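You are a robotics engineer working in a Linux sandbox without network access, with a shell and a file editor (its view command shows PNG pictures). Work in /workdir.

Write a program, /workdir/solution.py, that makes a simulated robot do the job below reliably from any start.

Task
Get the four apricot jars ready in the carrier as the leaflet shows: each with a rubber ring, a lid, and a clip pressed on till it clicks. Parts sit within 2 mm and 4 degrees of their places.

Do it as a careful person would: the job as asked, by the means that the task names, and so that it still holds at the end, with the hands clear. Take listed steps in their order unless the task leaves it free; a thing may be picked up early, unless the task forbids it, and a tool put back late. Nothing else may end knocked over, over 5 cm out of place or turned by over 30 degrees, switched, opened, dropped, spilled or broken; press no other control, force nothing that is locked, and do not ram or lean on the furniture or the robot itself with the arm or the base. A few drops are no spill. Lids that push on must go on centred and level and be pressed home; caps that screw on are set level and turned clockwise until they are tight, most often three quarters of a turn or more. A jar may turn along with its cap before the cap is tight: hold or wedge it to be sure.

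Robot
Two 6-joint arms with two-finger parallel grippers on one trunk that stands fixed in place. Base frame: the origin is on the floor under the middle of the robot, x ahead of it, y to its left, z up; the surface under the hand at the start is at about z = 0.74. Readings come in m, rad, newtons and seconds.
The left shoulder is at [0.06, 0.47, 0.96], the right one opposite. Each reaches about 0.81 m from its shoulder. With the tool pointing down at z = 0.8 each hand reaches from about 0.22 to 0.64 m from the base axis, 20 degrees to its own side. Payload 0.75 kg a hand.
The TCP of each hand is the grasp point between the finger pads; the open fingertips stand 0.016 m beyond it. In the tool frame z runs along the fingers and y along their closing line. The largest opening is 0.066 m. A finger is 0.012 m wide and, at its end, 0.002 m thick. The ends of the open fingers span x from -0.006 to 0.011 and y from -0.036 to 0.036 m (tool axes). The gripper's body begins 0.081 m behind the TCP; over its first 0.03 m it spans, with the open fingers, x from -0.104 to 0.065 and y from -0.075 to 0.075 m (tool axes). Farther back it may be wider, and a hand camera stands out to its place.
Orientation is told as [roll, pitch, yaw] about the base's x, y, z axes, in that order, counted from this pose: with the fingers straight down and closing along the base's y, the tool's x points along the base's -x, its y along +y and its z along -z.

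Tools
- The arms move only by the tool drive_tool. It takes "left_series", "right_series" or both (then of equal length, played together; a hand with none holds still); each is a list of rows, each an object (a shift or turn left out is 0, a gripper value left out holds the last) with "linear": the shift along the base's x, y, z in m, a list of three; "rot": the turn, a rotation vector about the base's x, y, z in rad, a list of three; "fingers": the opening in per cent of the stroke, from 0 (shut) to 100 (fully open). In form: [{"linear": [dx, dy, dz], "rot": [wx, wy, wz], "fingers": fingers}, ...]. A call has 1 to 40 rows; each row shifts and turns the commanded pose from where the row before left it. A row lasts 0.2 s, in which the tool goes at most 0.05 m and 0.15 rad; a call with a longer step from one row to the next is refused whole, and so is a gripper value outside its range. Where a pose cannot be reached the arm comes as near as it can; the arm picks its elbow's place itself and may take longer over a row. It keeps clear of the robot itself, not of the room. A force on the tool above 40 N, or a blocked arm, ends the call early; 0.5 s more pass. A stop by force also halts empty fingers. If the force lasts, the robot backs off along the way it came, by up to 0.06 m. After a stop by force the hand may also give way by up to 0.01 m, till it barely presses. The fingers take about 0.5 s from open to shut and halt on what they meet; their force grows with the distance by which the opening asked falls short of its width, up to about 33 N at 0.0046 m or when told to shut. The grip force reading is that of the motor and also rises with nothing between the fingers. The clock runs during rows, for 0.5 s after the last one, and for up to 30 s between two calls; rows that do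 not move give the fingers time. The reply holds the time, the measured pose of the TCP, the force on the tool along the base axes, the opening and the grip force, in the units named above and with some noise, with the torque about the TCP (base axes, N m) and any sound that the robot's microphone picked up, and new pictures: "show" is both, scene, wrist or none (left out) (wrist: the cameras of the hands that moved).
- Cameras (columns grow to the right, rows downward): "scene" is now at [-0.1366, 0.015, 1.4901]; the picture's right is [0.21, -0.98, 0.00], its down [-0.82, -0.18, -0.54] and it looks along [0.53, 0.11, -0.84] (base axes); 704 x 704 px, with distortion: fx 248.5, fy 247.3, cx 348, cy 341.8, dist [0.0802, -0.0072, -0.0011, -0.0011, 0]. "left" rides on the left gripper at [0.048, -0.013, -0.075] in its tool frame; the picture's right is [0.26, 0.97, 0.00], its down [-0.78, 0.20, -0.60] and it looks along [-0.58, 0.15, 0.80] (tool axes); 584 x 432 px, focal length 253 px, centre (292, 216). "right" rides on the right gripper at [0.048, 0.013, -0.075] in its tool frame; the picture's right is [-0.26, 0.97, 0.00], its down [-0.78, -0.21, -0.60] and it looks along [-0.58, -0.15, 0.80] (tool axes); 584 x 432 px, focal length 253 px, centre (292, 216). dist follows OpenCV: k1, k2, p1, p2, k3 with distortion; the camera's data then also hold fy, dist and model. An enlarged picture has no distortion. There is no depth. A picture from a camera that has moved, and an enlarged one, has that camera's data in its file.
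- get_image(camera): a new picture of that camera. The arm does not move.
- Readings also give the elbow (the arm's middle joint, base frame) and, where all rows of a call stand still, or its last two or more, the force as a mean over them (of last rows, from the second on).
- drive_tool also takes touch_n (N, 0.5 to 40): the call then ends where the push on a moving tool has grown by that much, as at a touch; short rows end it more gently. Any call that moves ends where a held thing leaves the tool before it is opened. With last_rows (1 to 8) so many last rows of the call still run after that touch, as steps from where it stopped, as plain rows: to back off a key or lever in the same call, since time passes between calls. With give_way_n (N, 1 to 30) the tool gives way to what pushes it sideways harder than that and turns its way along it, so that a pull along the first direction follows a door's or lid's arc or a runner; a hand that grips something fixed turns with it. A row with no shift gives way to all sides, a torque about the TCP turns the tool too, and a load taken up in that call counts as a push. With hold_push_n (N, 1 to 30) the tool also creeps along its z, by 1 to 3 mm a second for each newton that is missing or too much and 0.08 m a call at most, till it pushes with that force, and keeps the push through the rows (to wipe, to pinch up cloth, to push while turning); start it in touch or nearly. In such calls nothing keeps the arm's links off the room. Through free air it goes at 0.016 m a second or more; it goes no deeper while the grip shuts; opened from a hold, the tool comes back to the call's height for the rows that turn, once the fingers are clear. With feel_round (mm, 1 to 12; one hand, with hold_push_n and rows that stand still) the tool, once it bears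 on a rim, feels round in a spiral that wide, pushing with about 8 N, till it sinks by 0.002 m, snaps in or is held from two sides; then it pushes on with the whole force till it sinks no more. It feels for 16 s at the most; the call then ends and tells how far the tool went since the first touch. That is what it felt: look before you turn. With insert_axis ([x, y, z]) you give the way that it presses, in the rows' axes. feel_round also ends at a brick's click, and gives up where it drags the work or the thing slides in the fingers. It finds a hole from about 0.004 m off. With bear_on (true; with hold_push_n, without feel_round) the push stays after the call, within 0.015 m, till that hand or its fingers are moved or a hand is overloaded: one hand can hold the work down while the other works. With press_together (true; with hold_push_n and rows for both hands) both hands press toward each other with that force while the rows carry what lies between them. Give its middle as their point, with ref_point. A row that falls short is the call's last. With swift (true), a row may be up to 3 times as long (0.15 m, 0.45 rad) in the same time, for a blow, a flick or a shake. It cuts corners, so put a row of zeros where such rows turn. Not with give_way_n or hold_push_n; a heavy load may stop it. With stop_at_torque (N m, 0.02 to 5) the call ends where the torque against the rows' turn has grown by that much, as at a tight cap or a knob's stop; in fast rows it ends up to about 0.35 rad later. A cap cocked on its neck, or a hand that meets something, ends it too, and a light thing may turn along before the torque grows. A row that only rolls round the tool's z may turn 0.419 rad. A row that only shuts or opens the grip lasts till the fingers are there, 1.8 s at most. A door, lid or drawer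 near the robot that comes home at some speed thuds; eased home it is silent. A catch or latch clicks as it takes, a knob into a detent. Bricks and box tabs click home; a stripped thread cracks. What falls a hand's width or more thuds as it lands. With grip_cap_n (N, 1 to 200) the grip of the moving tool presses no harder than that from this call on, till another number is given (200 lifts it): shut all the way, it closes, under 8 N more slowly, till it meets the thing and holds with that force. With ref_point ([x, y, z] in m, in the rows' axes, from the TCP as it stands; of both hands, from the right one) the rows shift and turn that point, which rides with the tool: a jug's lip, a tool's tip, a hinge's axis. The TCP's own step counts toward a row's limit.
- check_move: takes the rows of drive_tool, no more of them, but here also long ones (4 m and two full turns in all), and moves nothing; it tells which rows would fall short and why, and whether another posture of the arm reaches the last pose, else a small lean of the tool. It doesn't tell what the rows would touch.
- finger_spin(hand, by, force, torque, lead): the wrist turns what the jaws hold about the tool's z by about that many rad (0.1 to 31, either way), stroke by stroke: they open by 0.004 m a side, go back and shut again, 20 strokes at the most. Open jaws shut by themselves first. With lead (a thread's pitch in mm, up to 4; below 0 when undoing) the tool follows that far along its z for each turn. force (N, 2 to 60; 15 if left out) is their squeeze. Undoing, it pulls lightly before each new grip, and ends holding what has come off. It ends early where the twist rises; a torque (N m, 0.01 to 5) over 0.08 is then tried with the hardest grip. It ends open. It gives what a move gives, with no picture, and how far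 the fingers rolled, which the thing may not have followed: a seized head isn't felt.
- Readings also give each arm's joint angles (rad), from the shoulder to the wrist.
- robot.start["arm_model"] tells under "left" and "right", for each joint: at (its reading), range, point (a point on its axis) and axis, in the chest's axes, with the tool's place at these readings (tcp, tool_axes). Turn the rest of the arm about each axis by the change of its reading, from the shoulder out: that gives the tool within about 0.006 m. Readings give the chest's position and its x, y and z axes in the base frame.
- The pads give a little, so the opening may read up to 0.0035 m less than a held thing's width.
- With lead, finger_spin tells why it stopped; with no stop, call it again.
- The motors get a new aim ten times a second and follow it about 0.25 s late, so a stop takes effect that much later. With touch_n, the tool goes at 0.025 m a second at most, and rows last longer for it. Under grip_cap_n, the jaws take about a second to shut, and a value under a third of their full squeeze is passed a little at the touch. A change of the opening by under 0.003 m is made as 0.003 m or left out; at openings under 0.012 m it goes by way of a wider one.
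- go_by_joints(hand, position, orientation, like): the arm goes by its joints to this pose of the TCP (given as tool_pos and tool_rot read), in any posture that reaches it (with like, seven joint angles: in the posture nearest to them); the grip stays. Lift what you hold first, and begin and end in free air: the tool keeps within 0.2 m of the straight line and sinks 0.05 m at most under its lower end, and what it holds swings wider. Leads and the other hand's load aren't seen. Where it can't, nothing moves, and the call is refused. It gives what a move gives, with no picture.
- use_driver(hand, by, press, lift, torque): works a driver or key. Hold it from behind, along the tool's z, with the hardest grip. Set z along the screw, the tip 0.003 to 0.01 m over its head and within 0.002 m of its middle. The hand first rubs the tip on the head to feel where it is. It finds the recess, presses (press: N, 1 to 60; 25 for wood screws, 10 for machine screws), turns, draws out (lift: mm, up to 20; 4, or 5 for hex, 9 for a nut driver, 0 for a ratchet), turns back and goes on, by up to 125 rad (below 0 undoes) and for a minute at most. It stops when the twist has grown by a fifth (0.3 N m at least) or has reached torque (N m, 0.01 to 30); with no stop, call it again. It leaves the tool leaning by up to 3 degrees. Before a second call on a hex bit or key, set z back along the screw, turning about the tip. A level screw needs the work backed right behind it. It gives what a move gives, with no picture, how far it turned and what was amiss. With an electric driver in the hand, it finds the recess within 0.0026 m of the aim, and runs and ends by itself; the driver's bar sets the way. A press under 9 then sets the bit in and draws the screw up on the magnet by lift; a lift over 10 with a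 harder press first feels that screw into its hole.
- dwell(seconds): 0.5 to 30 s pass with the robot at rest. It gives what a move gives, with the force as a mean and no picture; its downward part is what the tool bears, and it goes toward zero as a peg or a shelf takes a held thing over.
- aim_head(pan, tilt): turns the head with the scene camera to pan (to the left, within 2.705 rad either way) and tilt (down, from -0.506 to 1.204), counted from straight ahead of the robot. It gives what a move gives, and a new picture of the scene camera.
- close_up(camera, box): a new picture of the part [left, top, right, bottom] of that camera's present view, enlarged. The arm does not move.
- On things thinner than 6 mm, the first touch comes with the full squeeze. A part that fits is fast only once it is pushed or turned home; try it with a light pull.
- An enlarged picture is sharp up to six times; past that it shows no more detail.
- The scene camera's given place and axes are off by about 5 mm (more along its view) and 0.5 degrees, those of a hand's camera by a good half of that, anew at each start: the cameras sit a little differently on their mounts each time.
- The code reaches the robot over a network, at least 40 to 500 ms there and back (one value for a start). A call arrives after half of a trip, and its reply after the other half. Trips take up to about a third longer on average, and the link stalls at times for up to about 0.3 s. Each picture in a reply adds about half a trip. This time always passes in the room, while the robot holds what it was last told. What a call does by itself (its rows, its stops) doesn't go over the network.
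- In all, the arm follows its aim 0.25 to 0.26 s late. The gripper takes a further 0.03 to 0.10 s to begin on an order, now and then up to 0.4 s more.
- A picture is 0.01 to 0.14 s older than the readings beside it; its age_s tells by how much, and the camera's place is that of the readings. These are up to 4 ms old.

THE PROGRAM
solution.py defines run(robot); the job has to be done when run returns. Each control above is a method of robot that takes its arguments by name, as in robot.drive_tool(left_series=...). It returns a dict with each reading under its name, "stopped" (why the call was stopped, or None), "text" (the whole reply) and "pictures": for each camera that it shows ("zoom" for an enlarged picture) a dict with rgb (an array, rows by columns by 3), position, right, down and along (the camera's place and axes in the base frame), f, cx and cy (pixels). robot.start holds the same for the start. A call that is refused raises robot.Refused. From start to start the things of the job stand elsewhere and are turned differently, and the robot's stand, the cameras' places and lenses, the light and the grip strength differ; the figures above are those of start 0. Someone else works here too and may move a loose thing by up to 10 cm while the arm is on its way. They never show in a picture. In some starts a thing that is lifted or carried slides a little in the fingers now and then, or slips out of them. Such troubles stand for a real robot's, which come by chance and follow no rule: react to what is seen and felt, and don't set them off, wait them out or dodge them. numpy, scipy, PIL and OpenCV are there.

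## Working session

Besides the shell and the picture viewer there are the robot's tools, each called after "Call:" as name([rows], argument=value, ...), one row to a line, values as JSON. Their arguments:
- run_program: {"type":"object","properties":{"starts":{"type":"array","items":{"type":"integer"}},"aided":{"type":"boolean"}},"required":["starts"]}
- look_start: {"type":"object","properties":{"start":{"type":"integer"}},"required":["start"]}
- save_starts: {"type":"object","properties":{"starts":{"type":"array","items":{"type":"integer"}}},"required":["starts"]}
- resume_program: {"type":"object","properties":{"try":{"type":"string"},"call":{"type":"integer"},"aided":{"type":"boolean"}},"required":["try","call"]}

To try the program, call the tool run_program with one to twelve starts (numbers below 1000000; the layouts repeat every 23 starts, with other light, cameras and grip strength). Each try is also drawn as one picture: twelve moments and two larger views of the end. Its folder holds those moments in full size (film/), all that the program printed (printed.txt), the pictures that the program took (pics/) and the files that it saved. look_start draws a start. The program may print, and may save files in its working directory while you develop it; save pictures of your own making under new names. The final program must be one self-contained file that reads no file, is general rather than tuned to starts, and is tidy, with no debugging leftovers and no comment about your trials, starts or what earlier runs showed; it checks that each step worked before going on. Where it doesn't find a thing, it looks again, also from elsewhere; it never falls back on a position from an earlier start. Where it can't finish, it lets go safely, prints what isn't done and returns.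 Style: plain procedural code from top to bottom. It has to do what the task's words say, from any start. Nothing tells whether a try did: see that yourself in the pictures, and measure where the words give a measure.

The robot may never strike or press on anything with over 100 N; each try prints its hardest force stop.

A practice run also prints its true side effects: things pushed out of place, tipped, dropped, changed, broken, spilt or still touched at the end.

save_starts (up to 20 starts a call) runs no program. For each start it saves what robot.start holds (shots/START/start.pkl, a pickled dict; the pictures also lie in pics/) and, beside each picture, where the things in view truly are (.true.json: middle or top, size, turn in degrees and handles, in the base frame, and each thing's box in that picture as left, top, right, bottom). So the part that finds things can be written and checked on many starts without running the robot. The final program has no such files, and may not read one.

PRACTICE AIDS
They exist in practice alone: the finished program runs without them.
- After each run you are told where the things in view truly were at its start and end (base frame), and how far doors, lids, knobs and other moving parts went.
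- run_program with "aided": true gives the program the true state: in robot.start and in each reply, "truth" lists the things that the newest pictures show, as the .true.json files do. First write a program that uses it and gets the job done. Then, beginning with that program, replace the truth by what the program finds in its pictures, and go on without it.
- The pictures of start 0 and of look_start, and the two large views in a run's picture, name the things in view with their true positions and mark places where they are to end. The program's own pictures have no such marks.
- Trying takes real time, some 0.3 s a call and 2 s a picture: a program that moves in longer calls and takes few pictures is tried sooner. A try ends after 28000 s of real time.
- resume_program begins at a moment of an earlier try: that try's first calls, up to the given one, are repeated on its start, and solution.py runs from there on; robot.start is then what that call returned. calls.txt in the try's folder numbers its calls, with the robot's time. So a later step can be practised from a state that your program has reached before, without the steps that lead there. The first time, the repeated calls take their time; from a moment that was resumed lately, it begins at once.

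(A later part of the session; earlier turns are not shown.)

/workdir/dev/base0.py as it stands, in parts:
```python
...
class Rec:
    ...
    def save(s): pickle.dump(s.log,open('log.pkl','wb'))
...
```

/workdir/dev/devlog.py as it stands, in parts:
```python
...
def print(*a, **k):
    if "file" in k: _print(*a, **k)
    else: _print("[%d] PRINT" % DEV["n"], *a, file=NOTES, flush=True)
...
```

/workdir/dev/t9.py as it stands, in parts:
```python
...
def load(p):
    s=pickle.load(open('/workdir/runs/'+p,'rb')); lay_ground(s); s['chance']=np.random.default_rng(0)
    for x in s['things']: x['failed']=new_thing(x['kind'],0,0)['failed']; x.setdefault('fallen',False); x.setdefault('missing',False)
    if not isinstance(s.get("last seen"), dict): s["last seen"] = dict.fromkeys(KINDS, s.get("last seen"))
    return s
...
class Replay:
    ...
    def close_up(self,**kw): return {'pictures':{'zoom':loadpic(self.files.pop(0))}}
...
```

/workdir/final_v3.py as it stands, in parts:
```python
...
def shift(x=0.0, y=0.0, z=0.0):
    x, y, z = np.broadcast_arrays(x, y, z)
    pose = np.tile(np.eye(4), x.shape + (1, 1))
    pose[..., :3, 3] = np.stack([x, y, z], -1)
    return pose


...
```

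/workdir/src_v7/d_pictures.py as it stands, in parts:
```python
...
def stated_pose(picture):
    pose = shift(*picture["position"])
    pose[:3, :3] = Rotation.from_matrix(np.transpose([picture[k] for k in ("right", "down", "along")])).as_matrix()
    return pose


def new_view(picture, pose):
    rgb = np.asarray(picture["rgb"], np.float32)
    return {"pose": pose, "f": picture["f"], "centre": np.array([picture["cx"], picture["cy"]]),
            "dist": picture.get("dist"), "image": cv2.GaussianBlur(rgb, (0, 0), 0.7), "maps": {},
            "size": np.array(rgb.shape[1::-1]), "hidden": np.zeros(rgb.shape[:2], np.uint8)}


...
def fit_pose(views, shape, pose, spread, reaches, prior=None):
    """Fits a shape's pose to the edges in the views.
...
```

View /tmp/a.png

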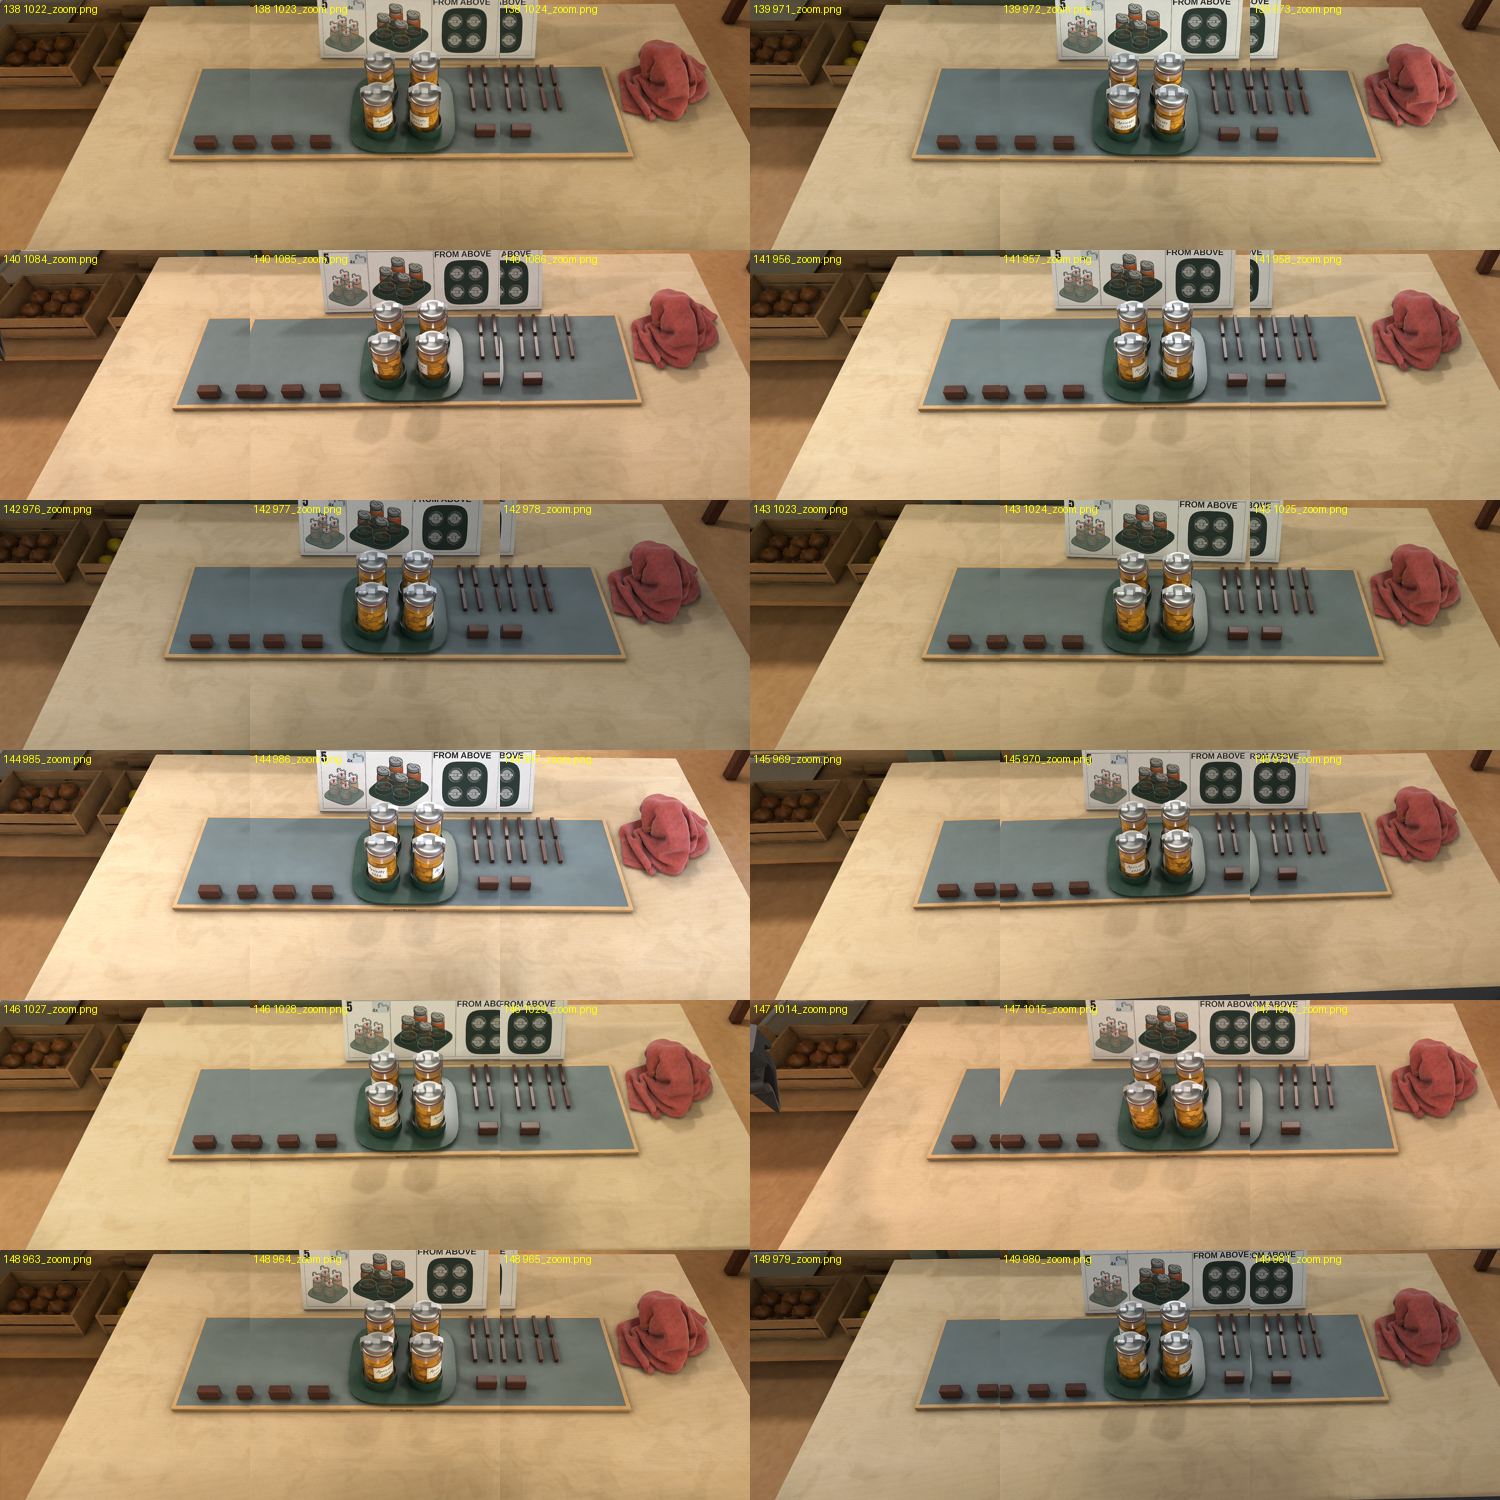

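```bash
cd /workdir && f=$(ls shots/*/pics/*scene.true.json | head -1); python3 -c "
import json,sys
d=json.load(open('$f'))
print(type(d)); 
for t in (d if isinstance(d,list) else d.get('things',d))[:20]: print(t)
" | cut -c1-330 | head -24; cat runs/054_start141/pics/957_zoom.json; echo; cat runs/054_start141/pics/954_zoom.json; echo; cat runs/054_start138/pics/1020_zoom.json; grep -n "def mend" -A60 src/i_work.py | head -130
```

```text
<class 'dict'>
{'name': 'jar carrier', 'centre': [0.54, 0.025, 0.764], 'size': [0.216, 0.216, 0.03], 'yaw': -90.0, 'tilt': 0, 'foot_top_z': [0.749, 0.779], 'box': [351, 280, 409, 325]}
{'name': 'apricot jar', 'centre': [0.615, 0.225, 0.798], 'size': [0.058, 0.058, 0.098], 'yaw': -90.0, 'tilt': 0, 'foot_top_z': [0.749, 0.847], 'box': [328, 261, 341, 286]}
{'name': 'rubber ring', 'centre': [0.645, -0.14, 0.761], 'size': [0.055, 0.055, 0.004], 'yaw': -90.0, 'tilt': 0, 'foot_top_z': [0.759, 0.763], 'box': [418, 282, 433, 293]}
{'name': 'tin lid', 'centre': [0.694, -0.31, 0.752], 'size': [0.054, 0.054, 0.011], 'yaw': 29.0, 'tilt': 15, 'foot_top_z': [0.738, 0.767], 'box': [461, 282, 476, 291]}
{'name': 'apricot jar', 'centre': [0.622, 0.484, 0.768], 'size': [0.058, 0.058, 0.098], 'yaw': -4.0, 'tilt': 90, 'foot_top_z': [0.734, 0.803], 'box': [262, 259, 289, 277]}
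{'name': 'rubber ring', 'centre': [0.645, -0.215, 0.761], 'size': [0.055, 0.055, 0.004], 'yaw': -90.0, 'tilt': 0, 'foot_top_z': [0.759, 0.763], 'box': [437, 284, 450, 295]}
{'name': 'tin lid', 'centre': [0.573, -0.305, 0.754], 'size': [0.054, 0.054, 0.011], 'yaw': -90.0, 'tilt': 0, 'foot_top_z': [0.749, 0.76], 'box': [460, 302, 477, 315]}
{'name': 'apricot jar', 'centre': [0.525, 0.225, 0.798], 'size': [0.058, 0.058, 0.098], 'yaw': -90.0, 'tilt': 0, 'foot_top_z': [0.749, 0.847], 'box': [322, 275, 338, 302]}
{'name': 'rubber ring', 'centre': [0.573, -0.14, 0.761], 'size': [0.055, 0.055, 0.004], 'yaw': -90.0, 'tilt': 0, 'foot_top_z': [0.759, 0.763], 'box': [417, 295, 432, 306]}
{'name': 'tin lid', 'centre': [0.497, -0.305, 0.754], 'size': [0.054, 0.054, 0.011], 'yaw': -90.0, 'tilt': 0, 'foot_top_z': [0.749, 0.76], 'box': [461, 317, 478, 330]}
{'name': 'apricot jar', 'centre': [0.521, 0.347, 0.798], 'size': [0.058, 0.058, 0.098], 'yaw': -167.0, 'tilt': 0, 'foot_top_z': [0.749, 0.847], 'box': [289, 271, 307, 298]}
{'name': 'rubber ring', 'centre': [0.573, -0.215, 0.761], 'size': [0.055, 0.055, 0.004], 'yaw': -90.0, 'tilt': 0, 'foot_top_z': [0.759, 0.763], 'box': [437, 298, 452, 309]}
{'name': 'tin lid', 'centre': [0.497, -0.225, 0.754], 'size': [0.054, 0.054, 0.011], 'yaw': -90.0, 'tilt': 0, 'foot_top_z': [0.749, 0.76], 'box': [438, 314, 454, 327]}
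{'name': 'spring clip', 'centre': [0.42, 0.176, 0.753], 'size': [0.062, 0.012, 0.03], 'yaw': -91.0, 'tilt': 123, 'foot_top_z': [0.74, 0.766], 'box': [327, 313, 345, 324]}
{'name': 'spring clip', 'centre': [0.455, 0.26, 0.767], 'size': [0.062, 0.012, 0.03], 'yaw': -90.0, 'tilt': 0, 'foot_top_z': [0.752, 0.782], 'box': [308, 301, 325, 311]}
{'name': 'spring clip', 'centre': [0.439, 0.385, 0.755], 'size': [0.062, 0.012, 0.03], 'yaw': -113.0, 'tilt': 90, 'foot_top_z': [0.749, 0.761], 'box': [276, 300, 293, 312]}
{"position": [-0.1265, -0.001, 1.5012], "right": [-0.0126, -0.9999, 0.0], "down": [-0.7515, 0.0095, -0.6596], "along": [0.6596, -0.0083, -0.7516], "f": 1351.1, "cx": 477.6, "cy": 317.3, "age_s": 0.034}
{"position": [0.4319, 0.1099, 0.9915], "right": [0.4915, 0.8704, -0.0282], "down": [0.5479, -0.2837, 0.787], "along": [0.6771, -0.4022, -0.6164], "f": 670.2, "cx": 270.2, "cy": 554.7, "age_s": 0.032}
{"position": [0.4974, 0.1467, 0.9947], "right": [0.9283, -0.3271, 0.1769], "down": [-0.3408, -0.5585, 0.7562], "along": [-0.1485, -0.7623, -0.63], "f": 624.2, "cx": 286.2, "cy": 532.3, "age_s": 0.017}492:def mend(s, pocket, finishing=False):
493-    """Sets right what the last survey showed to be amiss in a pocket; False if there is nothing.
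494-
495-    A jar with its clip on is only centred when finishing, as no lids then lie loose on the jars beside it.
496-    The limits are tight at first, and widen with each try, so that a part is not moved to and fro for ever.
497-    """
498-    top = stack_on(s, pocket)[-1]
499-    kind, (across, _, _, twist) = top["kind"], off_seat(s, top, pocket)
500-    mends = s["mends"][kind, pocket]
501-    allowed = (0.001 if kind == "clip" else 0.0017) + 0.00007 * mends
502-    if mends >= MOST_TRIES:
503-        return False
504-    s["mends"][kind, pocket] += 1
505-    if top["merit"] <= top["least merit"]:
506-        inspect(s, nearer_arm(s, top), top)
507-        top["least merit"] = min(KINDS[kind]["least merit"], 0.85 * top["merit"])
508-    elif kind == "clip" and not top["clicked"] and across < 0.0018 and mends % 3 < 2:
509-        arm = press_again(s, top)
510-        if top["clicked"]:
511-            look_under_clip(s, arm, pocket)
512-    elif kind == "clip" and not top["clicked"]:
513-        top["pocket"] = None
514-        bring(s, kind, pocket)
515-    elif (kind != "clip" or finishing) and (spread_of(s, pocket) > allowed or abs(twist) > (2.2 + 0.1 * mends) * DEG):
516-        arm = recentre(s, pocket, stack_on(s, pocket), twist)
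517-        if top["clicked"]:
518-            look_under_clip(s, arm, pocket)
519-    else:
520-        s["mends"][kind, pocket] = mends
521-        return False
522-    return True
523-
524-
525-def take_step(s):
526-    """Looks at how things stand and does what comes next: jars, rings, lids, clips. False if nothing is left to do."""
527-    use_only(s, None)
528-    survey(s)
529-    for hand in HANDS:
530-        if s[hand]["doubt"] > CALIBRATED:
531-            s["tries"][hand] += 1
532-            calibrate(s, s[hand], 10 + 4 * s["tries"][hand])
533-            return s[hand]["doubt"] == CALIBRATED or s["tries"][hand] < 5
534-    if any(mend(s, pocket) for pocket in open_stacks(s)):
535-        return True
536-    for layer, kind in enumerate(KINDS):
537-        for pocket in range(len(POCKETS)):
538-            if len(stack_on(s, pocket)) == layer and s["tries"][kind, pocket] < MOST_TRIES:
539-                s["tries"][kind, pocket] += 1
540-                bring(s, kind, pocket)
541-                return True
542-    return any(mend(s, pocket, True) for pocket in open_stacks(s))
543-
544-
545-def work(s):
546-    """Takes step after step. After a mishap the hands are emptied first; if that fails time after time, it ends.
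547-
548-    A fit that breaks down on a poor picture counts as a mishap, too.
549-    """
550-    setbacks = 0
551-    for _ in range(MOST_STEPS):
552-        try:
```

```bash
cd /workdir && cat > dev/peek2.py <<'E'
import json


def run(robot):
    out = []
    r = robot.get_image(camera="scene")
    boxes = [t["box"] for t in r["truth"] if t["name"] in ("jar carrier", "apricot jar")]
    for l, t, rr, b in boxes:
        cx, cy, h = (l + rr) / 2, (t + b) / 2, max(rr - l, b - t) / 2 + 5
        for dx in (0, 0.37, 0.71):
            r = robot.close_up(camera="scene", box=[int(cx - h), int(cy - h), int(cx + h + 3 * dx), int(cy + h + 3 * dx)])
            p = r["pictures"]["zoom"]
            cam = {k: [float(x) for x in p[k]] for k in ("position", "right", "down", "along")}
            cam.update({k: float(p[k]) for k in ("f", "cx", "cy")}, shape=list(p["rgb"].shape))
            out.append({"cam": cam, "truth": r["truth"]})
    json.dump(out, open("boxes.json", "w"))
    print(len(out), "views")
E
cp dev/peek2.py solution.py
```

```text
(no output)
```

Call:
resume_program(try="054_start141", call=896, aided=true)

```text
start 141: the program crashed; ended at 1991 s after 1 calls; force stops 0; side effects: none; picture: runs/055_start141/film.png
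truly, at the start (base frame, m): jar carrier middle [0.54, 0.025, 0.764], turned -90.0 degrees; apricot jar middle [0.614, 0.271, 0.798], turned 31.0 degrees; rubber ring middle [0.645, -0.14, 0.761], turned -90.0 degrees; tin lid middle [0.698, -0.31, 0.752], turned 109.0 degrees; apricot jar middle [0.644, 0.359, 0.798], turned 103.0 degrees; rubber ring middle [0.645, -0.215, 0.761], turned -90.0 degrees; tin lid middle [0.416, -0.2, 0.752], turned 23.0 degrees; apricot jar middle [0.525, 0.225, 0.798], turned -90.0 degrees; rubber ring middle [0.573, -0.14, 0.761], turned -90.0 degrees; tin lid middle [0.555, -0.313, 0.754], turned 61.0 degrees; apricot jar middle [0.513, 0.479, 0.768], turned 3.0 degrees; rubber ring middle [0.573, -0.215, 0.761], turned -90.0 degrees; tin lid middle [0.497, -0.225, 0.754], turned -90.0 degrees; spring clip middle [0.455, 0.185, 0.767], turned -90.0 degrees; spring clip middle [0.402, 0.31, 0.751], turned -23.0 degrees; spring clip middle [0.426, 0.375, 0.755], turned 25.0 degrees
truly, at the end (base frame, m): jar carrier middle [0.54, 0.025, 0.764], turned -90.0 degrees; apricot jar middle [0.585, 0.069, 0.806], turned 46.0 degrees; tin lid middle [0.585, 0.069, 0.854], turned 168.0 degrees; apricot jar middle [0.585, -0.022, 0.806], turned 44.0 degrees; rubber ring middle [0.495, 0.069, 0.847], turned -116.0 degrees; tin lid middle [0.585, -0.021, 0.854], turned -124.0 degrees; apricot jar middle [0.495, 0.069, 0.806], turned -42.0 degrees; tin lid middle [0.495, -0.021, 0.854], turned 16.0 degrees; apricot jar middle [0.495, -0.021, 0.806], turned -137.0 degrees; tin lid middle [0.495, 0.069, 0.854], turned -16.0 degrees; spring clip middle [0.585, 0.069, 0.854], turned -90.0 degrees; spring clip middle [0.495, 0.069, 0.854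], turned 90.0 degrees; spring clip middle [0.495, -0.021, 0.854], turned 91.0 degrees; spring clip middle [0.585, -0.022, 0.854], turned -90.0 degrees
Traceback (most recent call last):
  File "solution.py", line 7, in run
    boxes = [t["box"] for t in r["truth"] if t["name"] in ("jar carrier", "apricot jar")]
             ~^^^^^^^
KeyError: 'box'
```

Call:
resume_program(try="054_start138", call=963, aided=true)

```text
start 138: the program crashed; ended at 1799 s after 1 calls; force stops 0; side effects: none; picture: runs/056_start138/film.png
truly, at the start (base frame, m): jar carrier middle [0.54, 0.025, 0.764], turned -90.0 degrees; apricot jar middle [0.615, 0.225, 0.798], turned -90.0 degrees; rubber ring middle [0.645, -0.14, 0.761], turned -90.0 degrees; tin lid middle [0.694, -0.31, 0.752], turned 29.0 degrees; apricot jar middle [0.622, 0.485, 0.768], turned -4.0 degrees; rubber ring middle [0.645, -0.215, 0.761], turned -90.0 degrees; tin lid middle [0.573, -0.305, 0.754], turned -90.0 degrees; apricot jar middle [0.525, 0.225, 0.798], turned -90.0 degrees; rubber ring middle [0.573, -0.14, 0.761], turned -90.0 degrees; tin lid middle [0.497, -0.305, 0.754], turned -90.0 degrees; apricot jar middle [0.521, 0.347, 0.798], turned -167.0 degrees; rubber ring middle [0.573, -0.215, 0.761], turned -90.0 degrees; tin lid middle [0.497, -0.225, 0.754], turned -90.0 degrees; spring clip middle [0.42, 0.176, 0.753], turned -91.0 degrees; spring clip middle [0.455, 0.26, 0.767], turned -90.0 degrees; spring clip middle [0.439, 0.386, 0.755], turned -113.0 degrees
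truly, at the end (base frame, m): jar carrier middle [0.54, 0.025, 0.764], turned -90.0 degrees; apricot jar middle [0.495, -0.018, 0.806], turned -119.0 degrees; tin lid middle [0.585, -0.02, 0.854], turned 59.0 degrees; apricot jar middle [0.496, 0.071, 0.806], turned -64.0 degrees; rubber ring middle [0.496, -0.019, 0.847], turned -91.0 degrees; tin lid middle [0.495, -0.019, 0.854], turned 12.0 degrees; apricot jar middle [0.585, -0.02, 0.806], turned 120.0 degrees; tin lid middle [0.586, 0.07, 0.854], turned -136.0 degrees; apricot jar middle [0.586, 0.07, 0.806], turned -66.0 degrees; rubber ring middle [0.585, -0.02, 0.847], turned -2.0 degrees; tin lid middle [0.495, 0.071, 0.854], turned 0.0 degrees; spring clip middle [0.496, 0.071, 0.854], turned 90.0 degrees; spring clip middle [0.586, 0.07, 0.854], turned 90.0 degrees; spring clip middle [0.495, -0.018, 0.854], turned 91.0 degrees; spring clip middle [0.585, -0.02, 0.854], turned 90.0 degrees
Traceback (most recent call last):
  File "solution.py", line 7, in run
    boxes = [t["box"] for t in r["truth"] if t["name"] in ("jar carrier", "apricot jar")]
             ~^^^^^^^
KeyError: 'box'
```

```bash
cd /workdir && cp final_v3.py solution.py && ls -dt runs/* | head -3 && ls $(ls -dt runs/* | head -2)
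```

```text
runs/056_start138
runs/055_start141
runs/054_start143
runs/055_start141:
calls.txt
film
film.png
pics
printed.txt
solution.py

runs/056_start138:
calls.txt
film
film.png
pics
printed.txt
solution.py
```

```bash
cd /workdir && cmp solution.py final_v3.py && echo "solution.py = final_v3"; ls runs/055_start141/pics; cat runs/055_start141/pics/*scene.json | head -c 900; echo
cat > dev/peek2.py <<'E'
import json
import numpy as np


def run(robot):
    r = robot.get_image(camera="scene")
    print(r["truth"][:3])
    p = r["pictures"]["scene"]
    axes = np.array([p["right"], p["down"], p["along"]], float)
    out = []
    places = [([0.54, 0.025, 0.80], 40)] + [([0.54 + a, 0.025 + b, 0.83], 24) for a in (0.045, -0.045) for b in (-0.045, 0.045)]
    for at, h in places:
        x, y, z = axes @ (np.array(at) - p["position"])
        u, v = p["cx"] + p["f"] * x / z, p["cy"] + p["f"] * y / z
        r = robot.close_up(camera="scene", box=[int(u - h), int(v - h), int(u + h), int(v + h)])
        out.append(r["truth"])
    json.dump(out, open("truths.json", "w"))
E
cp dev/peek2.py solution.py
```

```text
solution.py = final_v3
960_zoom.json
960_zoom.png
961_scene.json
961_scene.png
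{"position": [-0.1265, -0.001, 1.5012], "right": [-0.0126, -0.9999, 0.0], "down": [-0.7515, 0.0095, -0.6596], "along": [0.6596, -0.0083, -0.7516], "f": 321.5, "cx": 348.0, "cy": 341.8, "fy": 320.0, "dist": [0.0802, -0.0072, -0.0011, -0.0011, 0], "model": "radial", "age_s": 0.054}
```

Call:
resume_program(try="054_start138", call=963, aided=true)

```text
start 138: the program ran to its end; ended at 1800 s after 6 calls; force stops 0; side effects: none; picture: runs/057_start138/film.png
truly, at the start (base frame, m): jar carrier middle [0.54, 0.025, 0.764], turned -90.0 degrees; apricot jar middle [0.615, 0.225, 0.798], turned -90.0 degrees; rubber ring middle [0.645, -0.14, 0.761], turned -90.0 degrees; tin lid middle [0.694, -0.31, 0.752], turned 29.0 degrees; apricot jar middle [0.622, 0.485, 0.768], turned -4.0 degrees; rubber ring middle [0.645, -0.215, 0.761], turned -90.0 degrees; tin lid middle [0.573, -0.305, 0.754], turned -90.0 degrees; apricot jar middle [0.525, 0.225, 0.798], turned -90.0 degrees; rubber ring middle [0.573, -0.14, 0.761], turned -90.0 degrees; tin lid middle [0.497, -0.305, 0.754], turned -90.0 degrees; apricot jar middle [0.521, 0.347, 0.798], turned -167.0 degrees; rubber ring middle [0.573, -0.215, 0.761], turned -90.0 degrees; tin lid middle [0.497, -0.225, 0.754], turned -90.0 degrees; spring clip middle [0.42, 0.176, 0.753], turned -91.0 degrees; spring clip middle [0.455, 0.26, 0.767], turned -90.0 degrees; spring clip middle [0.439, 0.386, 0.755], turned -113.0 degrees
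truly, at the end (base frame, m): jar carrier middle [0.54, 0.025, 0.764], turned -90.0 degrees; apricot jar middle [0.495, -0.018, 0.806], turned -119.0 degrees; rubber ring middle [0.496, 0.071, 0.847], turned -93.0 degrees; tin lid middle [0.585, -0.02, 0.854], turned 59.0 degrees; apricot jar middle [0.496, 0.071, 0.806], turned -64.0 degrees; rubber ring middle [0.496, -0.019, 0.847], turned -91.0 degrees; tin lid middle [0.495, -0.019, 0.854], turned 12.0 degrees; apricot jar middle [0.585, -0.02, 0.806], turned 120.0 degrees; rubber ring middle [0.586, 0.07, 0.847], turned -124.0 degrees; tin lid middle [0.586, 0.07, 0.854], turned -136.0 degrees; apricot jar middle [0.586, 0.07, 0.806], turned -66.0 degrees; rubber ring middle [0.585, -0.02, 0.847], turned -2.0 degrees; tin lid middle [0.495, 0.071, 0.854], turned 0.0 degrees; spring clip middle [0.496, 0.071, 0.854], turned 90.0 degrees; spring clip middle [0.586, 0.07, 0.854], turned 90.0 degrees; spring clip middle [0.495, -0.018, 0.854], turned 91.0 degrees
[{'name': 'jar carrier', 'centre': [0.54, 0.025, 0.764], 'size': [0.216, 0.216, 0.03], 'yaw': -90.0, 'tilt': 0, 'foot_top_z': [0.749, 0.779]}, {'name': 'apricot jar', 'centre': [0.495, -0.018, 0.806], 'size': [0.058, 0.058, 0.098], 'yaw': -119.0, 'tilt': 0, 'foot_top_z': [0.757, 0.855]}, {'name': 'tin lid', 'centre': [0.585, -0.02, 0.854], 'size': [0.054, 0.054, 0.011], 'yaw': 59.0, 'tilt': 0, 'foot_top_z': [0.849, 0.86]}]
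```

Call:
resume_program(try="054_start141", call=896, aided=true)

```text
start 141: the program ran to its end; ended at 1992 s after 6 calls; force stops 0; side effects: none; picture: runs/058_start141/film.png
truly, at the start (base frame, m): jar carrier middle [0.54, 0.025, 0.764], turned -90.0 degrees; apricot jar middle [0.614, 0.271, 0.798], turned 31.0 degrees; rubber ring middle [0.645, -0.14, 0.761], turned -90.0 degrees; tin lid middle [0.698, -0.31, 0.752], turned 109.0 degrees; apricot jar middle [0.644, 0.359, 0.798], turned 103.0 degrees; rubber ring middle [0.645, -0.215, 0.761], turned -90.0 degrees; tin lid middle [0.416, -0.2, 0.752], turned 23.0 degrees; apricot jar middle [0.525, 0.225, 0.798], turned -90.0 degrees; rubber ring middle [0.573, -0.14, 0.761], turned -90.0 degrees; tin lid middle [0.555, -0.313, 0.754], turned 61.0 degrees; apricot jar middle [0.513, 0.479, 0.768], turned 3.0 degrees; rubber ring middle [0.573, -0.215, 0.761], turned -90.0 degrees; tin lid middle [0.497, -0.225, 0.754], turned -90.0 degrees; spring clip middle [0.455, 0.185, 0.767], turned -90.0 degrees; spring clip middle [0.402, 0.31, 0.751], turned -23.0 degrees; spring clip middle [0.426, 0.375, 0.755], turned 25.0 degrees
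truly, at the end (base frame, m): jar carrier middle [0.54, 0.025, 0.764], turned -90.0 degrees; apricot jar middle [0.585, 0.069, 0.806], turned 46.0 degrees; rubber ring middle [0.585, 0.069, 0.847], turned -95.0 degrees; tin lid middle [0.585, 0.069, 0.854], turned 168.0 degrees; apricot jar middle [0.585, -0.022, 0.806], turned 44.0 degrees; rubber ring middle [0.495, 0.069, 0.847], turned -116.0 degrees; tin lid middle [0.585, -0.021, 0.854], turned -124.0 degrees; apricot jar middle [0.495, 0.069, 0.806], turned -42.0 degrees; tin lid middle [0.495, -0.021, 0.854], turned 16.0 degrees; apricot jar middle [0.495, -0.021, 0.806], turned -137.0 degrees; tin lid middle [0.495, 0.069, 0.854], turned -16.0 degrees; spring clip middle [0.585, 0.069, 0.854], turned -90.0 degrees; spring clip middle [0.495, 0.069, 0.854], turned 90.0 degrees; spring clip middle [0.495, -0.021, 0.854], turned 91.0 degrees; spring clip middle [0.585, -0.022, 0.854], turned -90.0 degrees
[{'name': 'jar carrier', 'centre': [0.54, 0.025, 0.764], 'size': [0.216, 0.216, 0.03], 'yaw': -90.0, 'tilt': 0, 'foot_top_z': [0.749, 0.779]}, {'name': 'apricot jar', 'centre': [0.585, 0.069, 0.806], 'size': [0.058, 0.058, 0.098], 'yaw': 46.0, 'tilt': 0, 'foot_top_z': [0.757, 0.855]}, {'name': 'tin lid', 'centre': [0.585, 0.069, 0.854], 'size': [0.054, 0.054, 0.011], 'yaw': 168.0, 'tilt': 0, 'foot_top_z': [0.849, 0.86]}]
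```

```bash
cd /workdir && cp final_v3.py solution.py && for d in runs/057_* runs/058_*; do echo $d; ls $d $d/pics; done
```

```text
runs/057_start138
runs/057_start138:
calls.txt
film
film.png
pics
printed.txt
solution.py
truths.json

runs/057_start138/pics:
1027_zoom.json
1027_zoom.png
1028_scene.json
1028_scene.png
1029_zoom.json
1029_zoom.png
1030_zoom.json
1030_zoom.png
1031_zoom.json
1031_zoom.png
1032_zoom.json
1032_zoom.png
1033_zoom.json
1033_zoom.png
runs/058_start141
runs/058_start141:
calls.txt
film
film.png
pics
printed.txt
solution.py
truths.json

runs/058_start141/pics:
961_zoom.json
961_zoom.png
962_scene.json
962_scene.png
963_zoom.json
963_zoom.png
964_zoom.json
964_zoom.png
965_zoom.json
965_zoom.png
966_zoom.json
966_zoom.png
967_zoom.json
967_zoom.png
```

```bash
cd /workdir && python3 - <<'E'
from PIL import Image
a=Image.open('runs/057_start138/pics/1029_zoom.png').convert('RGB'); b=Image.open('runs/058_start141/pics/963_zoom.png').convert('RGB')
s=Image.new('RGB',(a.width+b.width,max(a.height,b.height))); s.paste(a,(0,0)); s.paste(b,(a.width,0)); s.save('/tmp/a.png'); print(s.size)
E
cat runs/057_start138/pics/1029_zoom.json; echo; cat runs/058_start141/pics/963_zoom.json; echo; cat dev/t9.py; grep -n "^def " src/d_pictures.py src/e_shapes.py src/f_scene.py; grep -n "def spread_of" -A16 src/i_work.py; grep -n "def look_under_clip" -A40 src/i_work.py
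```

```text
(1408, 704)
{"position": [-0.1261, -0.0003, 1.5018], "right": [-0.0036, -1.0, 0.0], "down": [-0.7463, 0.0027, -0.6656], "along": [0.6656, -0.0024, -0.7463], "f": 2569.6, "cx": 430.5, "cy": 437.6, "age_s": 0.019}
{"position": [-0.1265, -0.001, 1.5012], "right": [-0.0126, -0.9999, 0.0], "down": [-0.7515, 0.0095, -0.6596], "along": [0.6596, -0.0083, -0.7516], "f": 2821.5, "cx": 456.6, "cy": 464.1, "age_s": 0.047}
exec(open('/workdir/dev/lib.py').read())
import time
def load(p):
    s=pickle.load(open('/workdir/runs/'+p,'rb')); lay_ground(s); s['chance']=np.random.default_rng(0)
    for x in s['things']: x['failed']=new_thing(x['kind'],0,0)['failed']; x.setdefault('fallen',False); x.setdefault('missing',False)
    if not isinstance(s.get("last seen"), dict): s["last seen"] = dict.fromkeys(KINDS, s.get("last seen"))
    return s
def lean(T): return int(np.degrees(np.arccos(-T[2,2])))
def tell(s,p):
    if p is None: return 'NONE'
    g=inv(s['board'])@p['goal']
    return '%s grip %d lean %d cost %.1f -> %s tilt %.0f'%(p['arm']['hand'],p['choice'][1],lean(p['tool']),p['cost'],np.round(g[:3,3]*1000),np.degrees(np.arccos(g[2,2])))
class Replay:
    class Refused(Exception): pass
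    def __init__(self,run,n):
        P=runpics('/workdir/runs/'+run); self.files=[P[k] for k in sorted(P) if k>n]
    def close_up(self,**kw): return {'pictures':{'zoom':loadpic(self.files.pop(0))}}
def states(run): return sorted(int(f.split('_')[-1][:-4]) for f in glob.glob('/workdir/runs/%s/state_*.pkl'%run))
def replay(run,n):
    s=load('%s/state_%d.pkl'%(run,n)); s['robot']=Replay(run,n); return s
src/d_pictures.py:15:def stated_pose(picture):
src/d_pictures.py:21:def new_view(picture, pose):
src/d_pictures.py:28:def project(view, points):
src/d_pictures.py:37:def point_at(view, pixel, height):
src/d_pictures.py:43:def pixels_per_metre(view, point):
src/d_pictures.py:47:def sample(image, pixels, smooth=cv2.INTER_LINEAR):
src/d_pictures.py:52:def hiding(view, bodies, margin=0.001):
src/d_pictures.py:62:def cropped(view, point, radius):
src/d_pictures.py:74:def edge_rows(points, along, across, mix, seen=True):
src/d_pictures.py:80:def line_edge(start, end, across, mix, step, seen=True):
src/d_pictures.py:87:def spokes(count):
src/d_pictures.py:92:def circle_edge(radius, height, mix, seen=True):
src/d_pictures.py:98:def facing(eye, radius):
src/d_pictures.py:103:def flank_edges(eye, radius, low, high, mix):
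src/d_pictures.py:110:def box_edges(centre, half, eye, mix):
src/d_pictures.py:122:def outline_in(view, shape, pose, most=10000):
src/d_pictures.py:129:def trace(view, outline, pose):
src/d_pictures.py:140:def match_edges(view, outline, pose, reach):
src/d_pictures.py:167:def fit_pose(views, shape, pose, spread, reaches, prior=None):
src/d_pictures.py:195:def edge_maps(view, mixes, cell):
src/d_pictures.py:218:def mixes_of(outline):
src/d_pictures.py:222:def map_places(view, outline, poses, mixes, cell):
src/d_pictures.py:230:def score_poses(view, outline, poses, cell):
src/d_pictures.py:242:def search_pose(view, shape, pose, pivot, spread, cells, count=500, most=70):
src/d_pictures.py:257:def zoom_box(view, points):
src/d_pictures.py:265:def around(point, radius):
src/d_pictures.py:269:def enlarged(s, camera, box):
src/d_pictures.py:273:def scene_view(s, points):
src/d_pictures.py:278:def stitched_view(s, points):
src/d_pictures.py:296:def hand_view(s, arm, points=None):
src/e_shapes.py:9:def box_body(centre, half, step=CELL):
src/e_shapes.py:14:def points_along(corners):
src/e_shapes.py:19:def round_body(profile):
src/e_shapes.py:39:def carrier_shape(eye):
src/e_shapes.py:45:def board_shape(eye):
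src/e_shapes.py:56:def carrier_body():
src/e_shapes.py:63:def board_body():
src/e_shapes.py:75:def leaflet_shape(eye):
src/e_shapes.py:80:def leaflet_body():
src/e_shapes.py:98:def jar_shape(eye):
src/e_shapes.py:110:def potted_jar_shape(eye):
src/e_shapes.py:115:def ring_shape(eye):
src/e_shapes.py:121:def lid_shape(eye):
src/e_shapes.py:128:def clip_edges():
src/e_shapes.py:142:def clip_shape(eye):
src/e_shapes.py:153:def clip_body():
src/e_shapes.py:157:def turns(count, whole=2 * np.pi):
src/e_shapes.py:192:def finger_corners(opening):
src/e_shapes.py:197:def prism(corners, half_width):
src/e_shapes.py:212:def hand_body(opening):
src/f_scene.py:11:def cells_of(points):
src/f_scene.py:16:def heaped(heights, bodies):
src/f_scene.py:22:def table_height(s):
src/f_scene.py:26:def body_of(thing):
src/f_scene.py:30:def centre_of(thing):
src/f_scene.py:34:def relief_of(s, without=None, floor=0.0):
src/f_scene.py:41:def clearance(relief, poses, points):
src/f_scene.py:48:def rested(s, thing, eye):
src/f_scene.py:62:def plan_view(view, height):
src/f_scene.py:69:def turn_head(s, point):
src/f_scene.py:76:def carrier_guess(s):
src/f_scene.py:84:def search_level(view, shape, pose, steps, cell):
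src/f_scene.py:91:def find_board(s):
src/f_scene.py:112:def find_leaflet(s, view):
src/f_scene.py:119:def find_cloth(s):
src/f_scene.py:128:def lay_ground(s):
src/f_scene.py:140:def ways_to_lie(kind, height, fallen):
src/f_scene.py:154:def busy_tiles(maps, corners, side):
src/f_scene.py:162:def sweep(view, kind, height, region, cell, fallen):
src/f_scene.py:186:def uncovered(view, lid_pose):
src/f_scene.py:194:def merit(view, kind, pose):
src/f_scene.py:204:def coarse_merits(view, kind, pose, cell):
src/f_scene.py:216:def refined(view, kind, pose, slack=1.0, turn=0.08):
src/f_scene.py:229:def new_thing(kind, pose, fallen):
src/f_scene.py:234:def overlap(thing, other):
src/f_scene.py:239:def buried(heights, thing):
src/f_scene.py:245:def surveyed(s, point):
src/f_scene.py:250:def of_kind(s, kind):
src/f_scene.py:254:def discover(s, view, kind, region, cell, fallen=False):
src/f_scene.py:277:def stands_before(jar, subject, eye):
src/f_scene.py:284:def screened(s, view, subject=None):
src/f_scene.py:291:def followed(view, shape, pose, turn):
src/f_scene.py:302:def follow_board(s, view):
src/f_scene.py:315:def stack_on(s, pocket):
src/f_scene.py:320:def seated(s, kind, pocket):
src/f_scene.py:324:def seat_pose(s, kind, pocket):
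src/f_scene.py:332:def over_pocket(s, thing, pocket):
src/f_scene.py:336:def open_stacks(s):
src/f_scene.py:342:def shift_stack(s, pocket, step):
src/f_scene.py:347:def fit_seated(view, kind, pose):
src/f_scene.py:356:def review_stack(s, view, pocket):
src/f_scene.py:374:def free_spots(s, view):
src/f_scene.py:384:def survey(s):
src/f_scene.py:410:def forget(s, thing):
438:def spread_of(s, pocket):
439-    """How far the parts in a pocket are, at the worst, from their jar's middle or from the pocket's.
440-
441-    The latter can wait while a ring or a lid lies loose on top.
442-    """
443-    stack = stack_on(s, pocket)
444-    middles = [stack[0]["pose"]] + [seat_pose(s, "jar", pocket)] * (stack[-1]["kind"] in ("jar", "clip"))
445-    return max(np.hypot(*(part["pose"] - middle)[:2, 3]) for part in stack for middle in middles)
446-
447-
448-def sits(s, thing, pocket):
449-    return np.less(off_seat(s, thing, pocket)[:3], [0.005, 0.003, 4.5 * DEG]).all()
450-
451-
452-def lies_askew(s, thing, pocket):
453-    """Whether a ring or a lid is so near its seat that a pinch can bring it there."""
454-    return thing["kind"] in ("ring", "lid") and np.less(off_seat(s, thing, pocket)[:3], [0.01, 0.013, 25 * DEG]).all()
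125:def look_under_clip(s, arm, pocket):
126-    """Measures how the lid and the ring lie under a clip that has clicked, and so is centred on the jar."""
127-    jar, ring, lid, clip = stack_on(s, pocket)
128-    view = screened(s, look_at(s, arm, centre_of(clip), KINDS["clip"]["size"] + 0.004, clip), jar)
129-    seen = fit_seated(view, "clip", clip["pose"])[0]
130-    seen, _, clip_share, _ = fit_pose([view], clip_shape, seen, [0.002] * 3 + [1e-4, 1e-4, 0.04], (3, 2, 1.5, 1.5))
131-    note("under clip", "%.2f" % clip_share, mm(seen[:3, 3] - clip["pose"][:3, 3]), shot(view, "clip", seen))
132-    view = hiding(view, [carry(seen, facet) for facet in CLIP_FACETS], 0.0005)
133-    lid["missing"] = uncovered(view, lid["pose"]) > OPEN_JAR
134-    for part in (lid, ring):
135-        flush = shift(*seen[:3, 3] + (KINDS[part["kind"]]["seat"] - KINDS["clip"]["seat"]) * Z)
136-        pose, _, share, hits = fit_seated(view, part["kind"], flush)
137-        if min(share, clip_share) > 0.4 and hits >= 10:
138-            part["pose"] = shift(*jar["pose"][:3, 3] + KINDS[part["kind"]]["seat"] * Z) @ inv(flush) @ pose
139-        note("under", part["kind"], "%.2f" % share, hits, mm((pose - flush)[:2, 3]), "TRUE", true_seat(s, part["kind"], pocket).split(" tilt")[0], "jar", true_seat(s, "jar", pocket).split(" tilt")[0], shot(view, part["kind"], pose))
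140-        view = hiding(view, [carry(pose, KINDS[part["kind"]]["body"][::3])], 0)
141-
142-
143-def search_around(s, kind):
144-    """Looks over the table and between the jars with the hands' cameras until a missing part of a kind is found."""
145-    x, y = grid((-0.2, -0.07, 0.06, 0.19), np.arange(-0.4, 0.5, 0.16))
146-    points = np.vstack([carry(s["board"], np.c_[x, y, 0 * x]), carry(s["carrier"], 0.04 * spokes(4) + 0.03 * Z)])
147-    for point in sorted(points, key=lambda point: np.linalg.norm(point - s["last seen"][kind])):
148-        arm = s["left" if point[1] > 0 else "right"]
149-        use_only(s, arm)
150-        view = hiding(look_at(s, arm, point, 0.11),
151-                      [body_of(thing)[::9] for thing in s["things"] if thing["kind"] != "jar" or kind == "jar"])
152-        known = len(s["things"])
153-        discover(s, view, kind, around(point, 0.13), 3, True)
154-        if len(s["things"]) > known:
155-            return
156-
157-
158-def use_only(s, arm):
159-    for hand in HANDS:
160-        if s[hand] is not arm:
161-            park(s, s[hand])
162-
163-
164-# ---------------------------------------------------------------- taking and setting down
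165-
```

View /tmp/a.png

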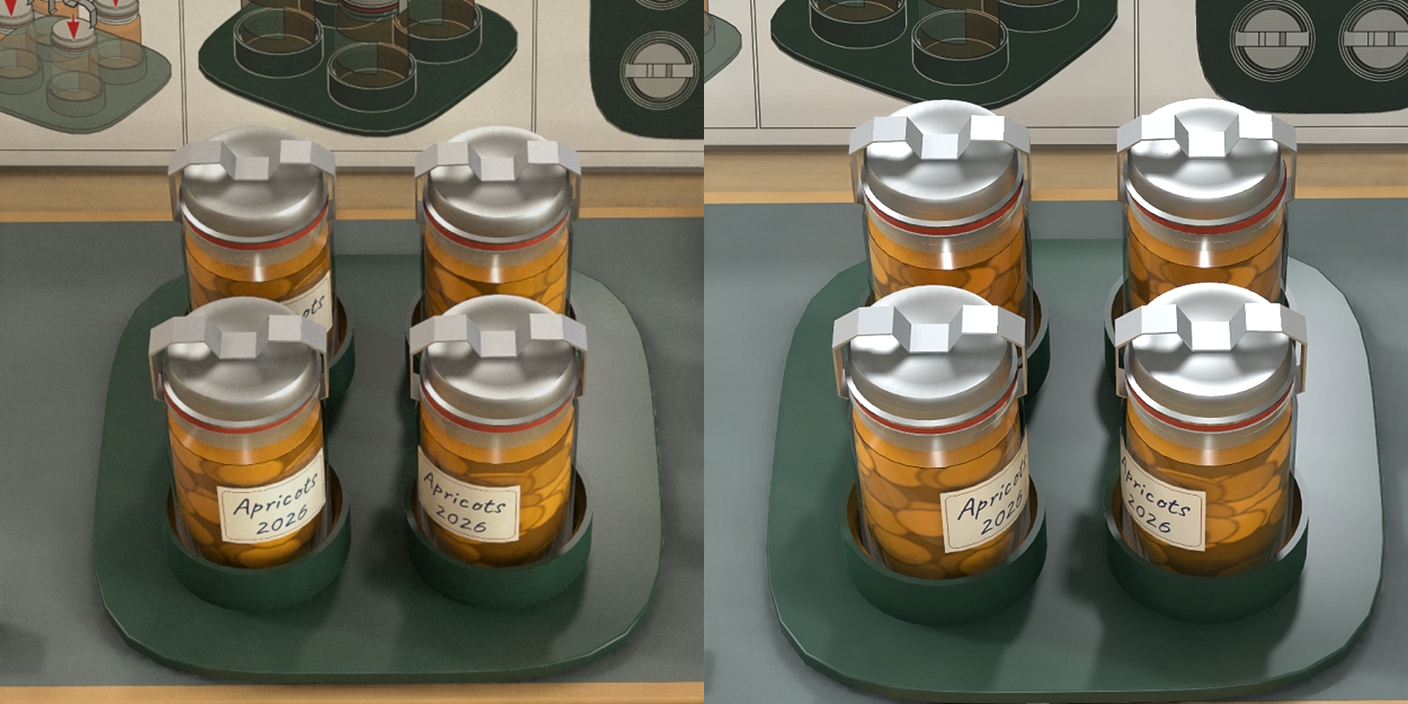

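```bash
cd /workdir && cat dev/lib.py | head -30; sed -n 15,27p src/d_pictures.py; sed -n 167,193p src/d_pictures.py; cat > /tmp/m.py <<'E'
import json, numpy as np
from PIL import Image
exec(open('/workdir/final_v3.py').read())
def pic(f):
    d=json.load(open(f+'.json')); d={k:(np.array(v) if isinstance(v,list) else v) for k,v in d.items()}
    d['rgb']=np.array(Image.open(f+'.png').convert('RGB')); return d
places=[(0.585,-0.02),(0.585,0.07),(0.495,-0.02),(0.495,0.07)]
for run,first,truth in (('057_start138',1029,[(0,0),(1,0),(0,2),(1,1)]),('058_start141',963,[(0,-2),(0,-1),(0,-1),(0,-1)])):
    P=[pic(f'/workdir/runs/{run}/pics/{first+i}_zoom') for i in range(5)]
    V=[new_view(p,stated_pose(p)) for p in P]
    got=[]
    for i,(x,y) in enumerate(places):
        best=None
        for dx in np.arange(-0.016,0.0161,0.004):
            for dy in np.arange(-0.012,0.0121,0.004):
                T=shift(x+dx,y+dy,0.854); T[:3,:3]=[[0,-1,0],[1,0,0],[0,0,1]]
                T,_,share,hits=fit_pose([V[i+1]],clip_shape,T,[0.004,0.004,1e-5,1e-4,1e-4,0.03],(12,8,5,3,2,1.5))
                if best is None or share>best[0]: best=(share,T)
        got.append((best[1][:2,3]-(x,y))*1000); print(run,i,'share %.2f'%best[0],np.round(got[-1],2))
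    got=np.array(got); common=(got-truth).mean(0)
    print(' offsets (mm), common shift tied to the rounded truth:\n',np.round(got-common,2),'\n radial',np.round(np.hypot(*(got-common).T),2),'\n residual',np.round(got-common-truth,2).tolist())
E
python3 /tmp/m.py
```

```text
import glob, pickle, json, sys, os
exec("".join(open(f).read() for f in sorted(glob.glob('/workdir/src/[a-z]_*.py'))))
np.set_printoptions(precision=4, suppress=True, linewidth=170)
def note(*a,quiet=False): pass
where=vs=shot=mm=seat_note=fresh=lambda *a:""
from PIL import Image
sys.path.insert(0,'/workdir/dev')
from mont import mont
def loadpic(f):
    c=json.load(open(f.replace('.png','.json')))
    c['rgb']=np.array(Image.open(f).convert('RGB'))
    return c
def runpics(run):
    F=[f for f in sorted(glob.glob(run+'/pics/*.png'),key=lambda f:int(os.path.basename(f).split('_')[0])) if not os.path.basename(f).startswith('000')]
    if os.path.exists(run+'/log.pkl'): N=[d['n'] for d in pickle.load(open(run+'/log.pkl','rb')) for _ in range(d['npics'])]
    else: N=[int(l.split()[0]) for l in open(run+'/calls.txt') if l.split()[-1] in ('close_up','get_image','aim_head')]
    return dict(zip(N,F[len(F)-len(N):]))
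def shots(run):
    P=runpics(run); S=pickle.load(open(run+'/shots.pkl','rb'))
    for sh in S: sh['file']=P[sh['n']]; sh['run']=run
    return S
def view_of(sh,hidden=True):
    w=new_view(loadpic(sh['file']),sh['cam']); w['tool']=sh['tool']
    if hidden: w['hidden']=np.unpackbits(sh['hidden'])[:w['hidden'].size].reshape(w['hidden'].shape)
    return w
def draw(view,items,scale=1,box=None,label=None,step=1):
    im=np.ascontiguousarray(view['image'].clip(0,255).astype(np.uint8))
    im[view['hidden']>0]=im[view['hidden']>0]//2+np.array([0,0,80],np.uint8)
    o=np.zeros(2)
    if box is not None:
def stated_pose(picture):
    pose = shift(*picture["position"])
    pose[:3, :3] = Rotation.from_matrix(np.transpose([picture[k] for k in ("right", "down", "along")])).as_matrix()
    return pose


def new_view(picture, pose):
    rgb = np.asarray(picture["rgb"], np.float32)
    return {"pose": pose, "f": picture["f"], "centre": np.array([picture["cx"], picture["cy"]]),
            "dist": picture.get("dist"), "image": cv2.GaussianBlur(rgb, (0, 0), 0.7), "maps": {},
            "size": np.array(rgb.shape[1::-1]), "hidden": np.zeros(rgb.shape[:2], np.uint8)}


def fit_pose(views, shape, pose, spread, reaches, prior=None):
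    """Fits a shape's pose to the edges in the views.

    `spread` is how far the pose may be from `prior` (shift and turn, along the outer axes). Gives the
    pose, its information matrix, and the share and the number of edge points that lie on an edge.
    """
    prior = pose if prior is None else prior
    hold = np.diag(1 / np.square(spread))
    for reach in reaches:
        misses, slopes, shown = [], [], 0
        for view in views:
            outline = outline_in(view, shape, pose)
            index, normal, offset, count = match_edges(view, outline, pose, reach)
            points, shown = carry(pose, outline[index, :3]), shown + count
            moves = project(view, points + 1e-5 * np.eye(3)[:, None]) - project(view, points)
            pull = (moves * normal).sum(2).T / 1e-5
            misses.append(-offset)
            slopes.append(np.c_[pull, np.cross(points - pose[:3, 3], pull)])
        miss, slope, step = np.concatenate(misses), np.vstack(slopes), np.zeros(6)
        for width in np.maximum(0.7, 0.7 * reach * 0.8 ** np.arange(6)):
            weight = 2 / (1 + ((miss + slope @ step) / width) ** 2) ** 2
            information = slope.T @ (weight[:, None] * slope)
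            step = -np.linalg.solve(information + hold, slope.T @ (weight * miss) + hold @ gap(prior, pose))
        pose = nudged(pose, step)
    hits = int((np.abs(miss + slope @ step) < 0.9).sum())
    return pose, information, hits / max(shown, 1), hits

057_start138 0 share 0.56 [ 0.29 -7.42]
057_start138 1 share 0.51 [ 1.17 -6.17]
057_start138 2 share 0.60 [ 0.2  -5.84]
057_start138 3 share 0.57 [-0.09 -5.35]
 offsets (mm), common shift tied to the rounded truth:
 [[ 0.4  -0.47]
 [ 1.27  0.77]
 [ 0.31  1.11]
 [ 0.02  1.6 ]] 
 radial [0.62 1.49 1.15 1.6 ] 
 residual [[0.4, -0.47], [0.27, 0.77], [0.31, -0.89], [-0.98, 0.6]]
058_start141 0 share 0.67 [ 0.   -5.53]
058_start141 1 share 0.59 [ 0.22 -5.31]
058_start141 2 share 0.57 [ 0.29 -4.69]
058_start141 3 share 0.59 [ 0.62 -5.41]
 offsets (mm), common shift tied to the rounded truth:
 [[-0.28 -1.55]
 [-0.06 -1.33]
 [ 0.01 -0.7 ]
 [ 0.33 -1.43]] 
 radial [1.57 1.33 0.7  1.47] 
 residual [[-0.28, 0.45], [-0.06, -0.33], [0.01, 0.3], [0.33, -0.43]]
```

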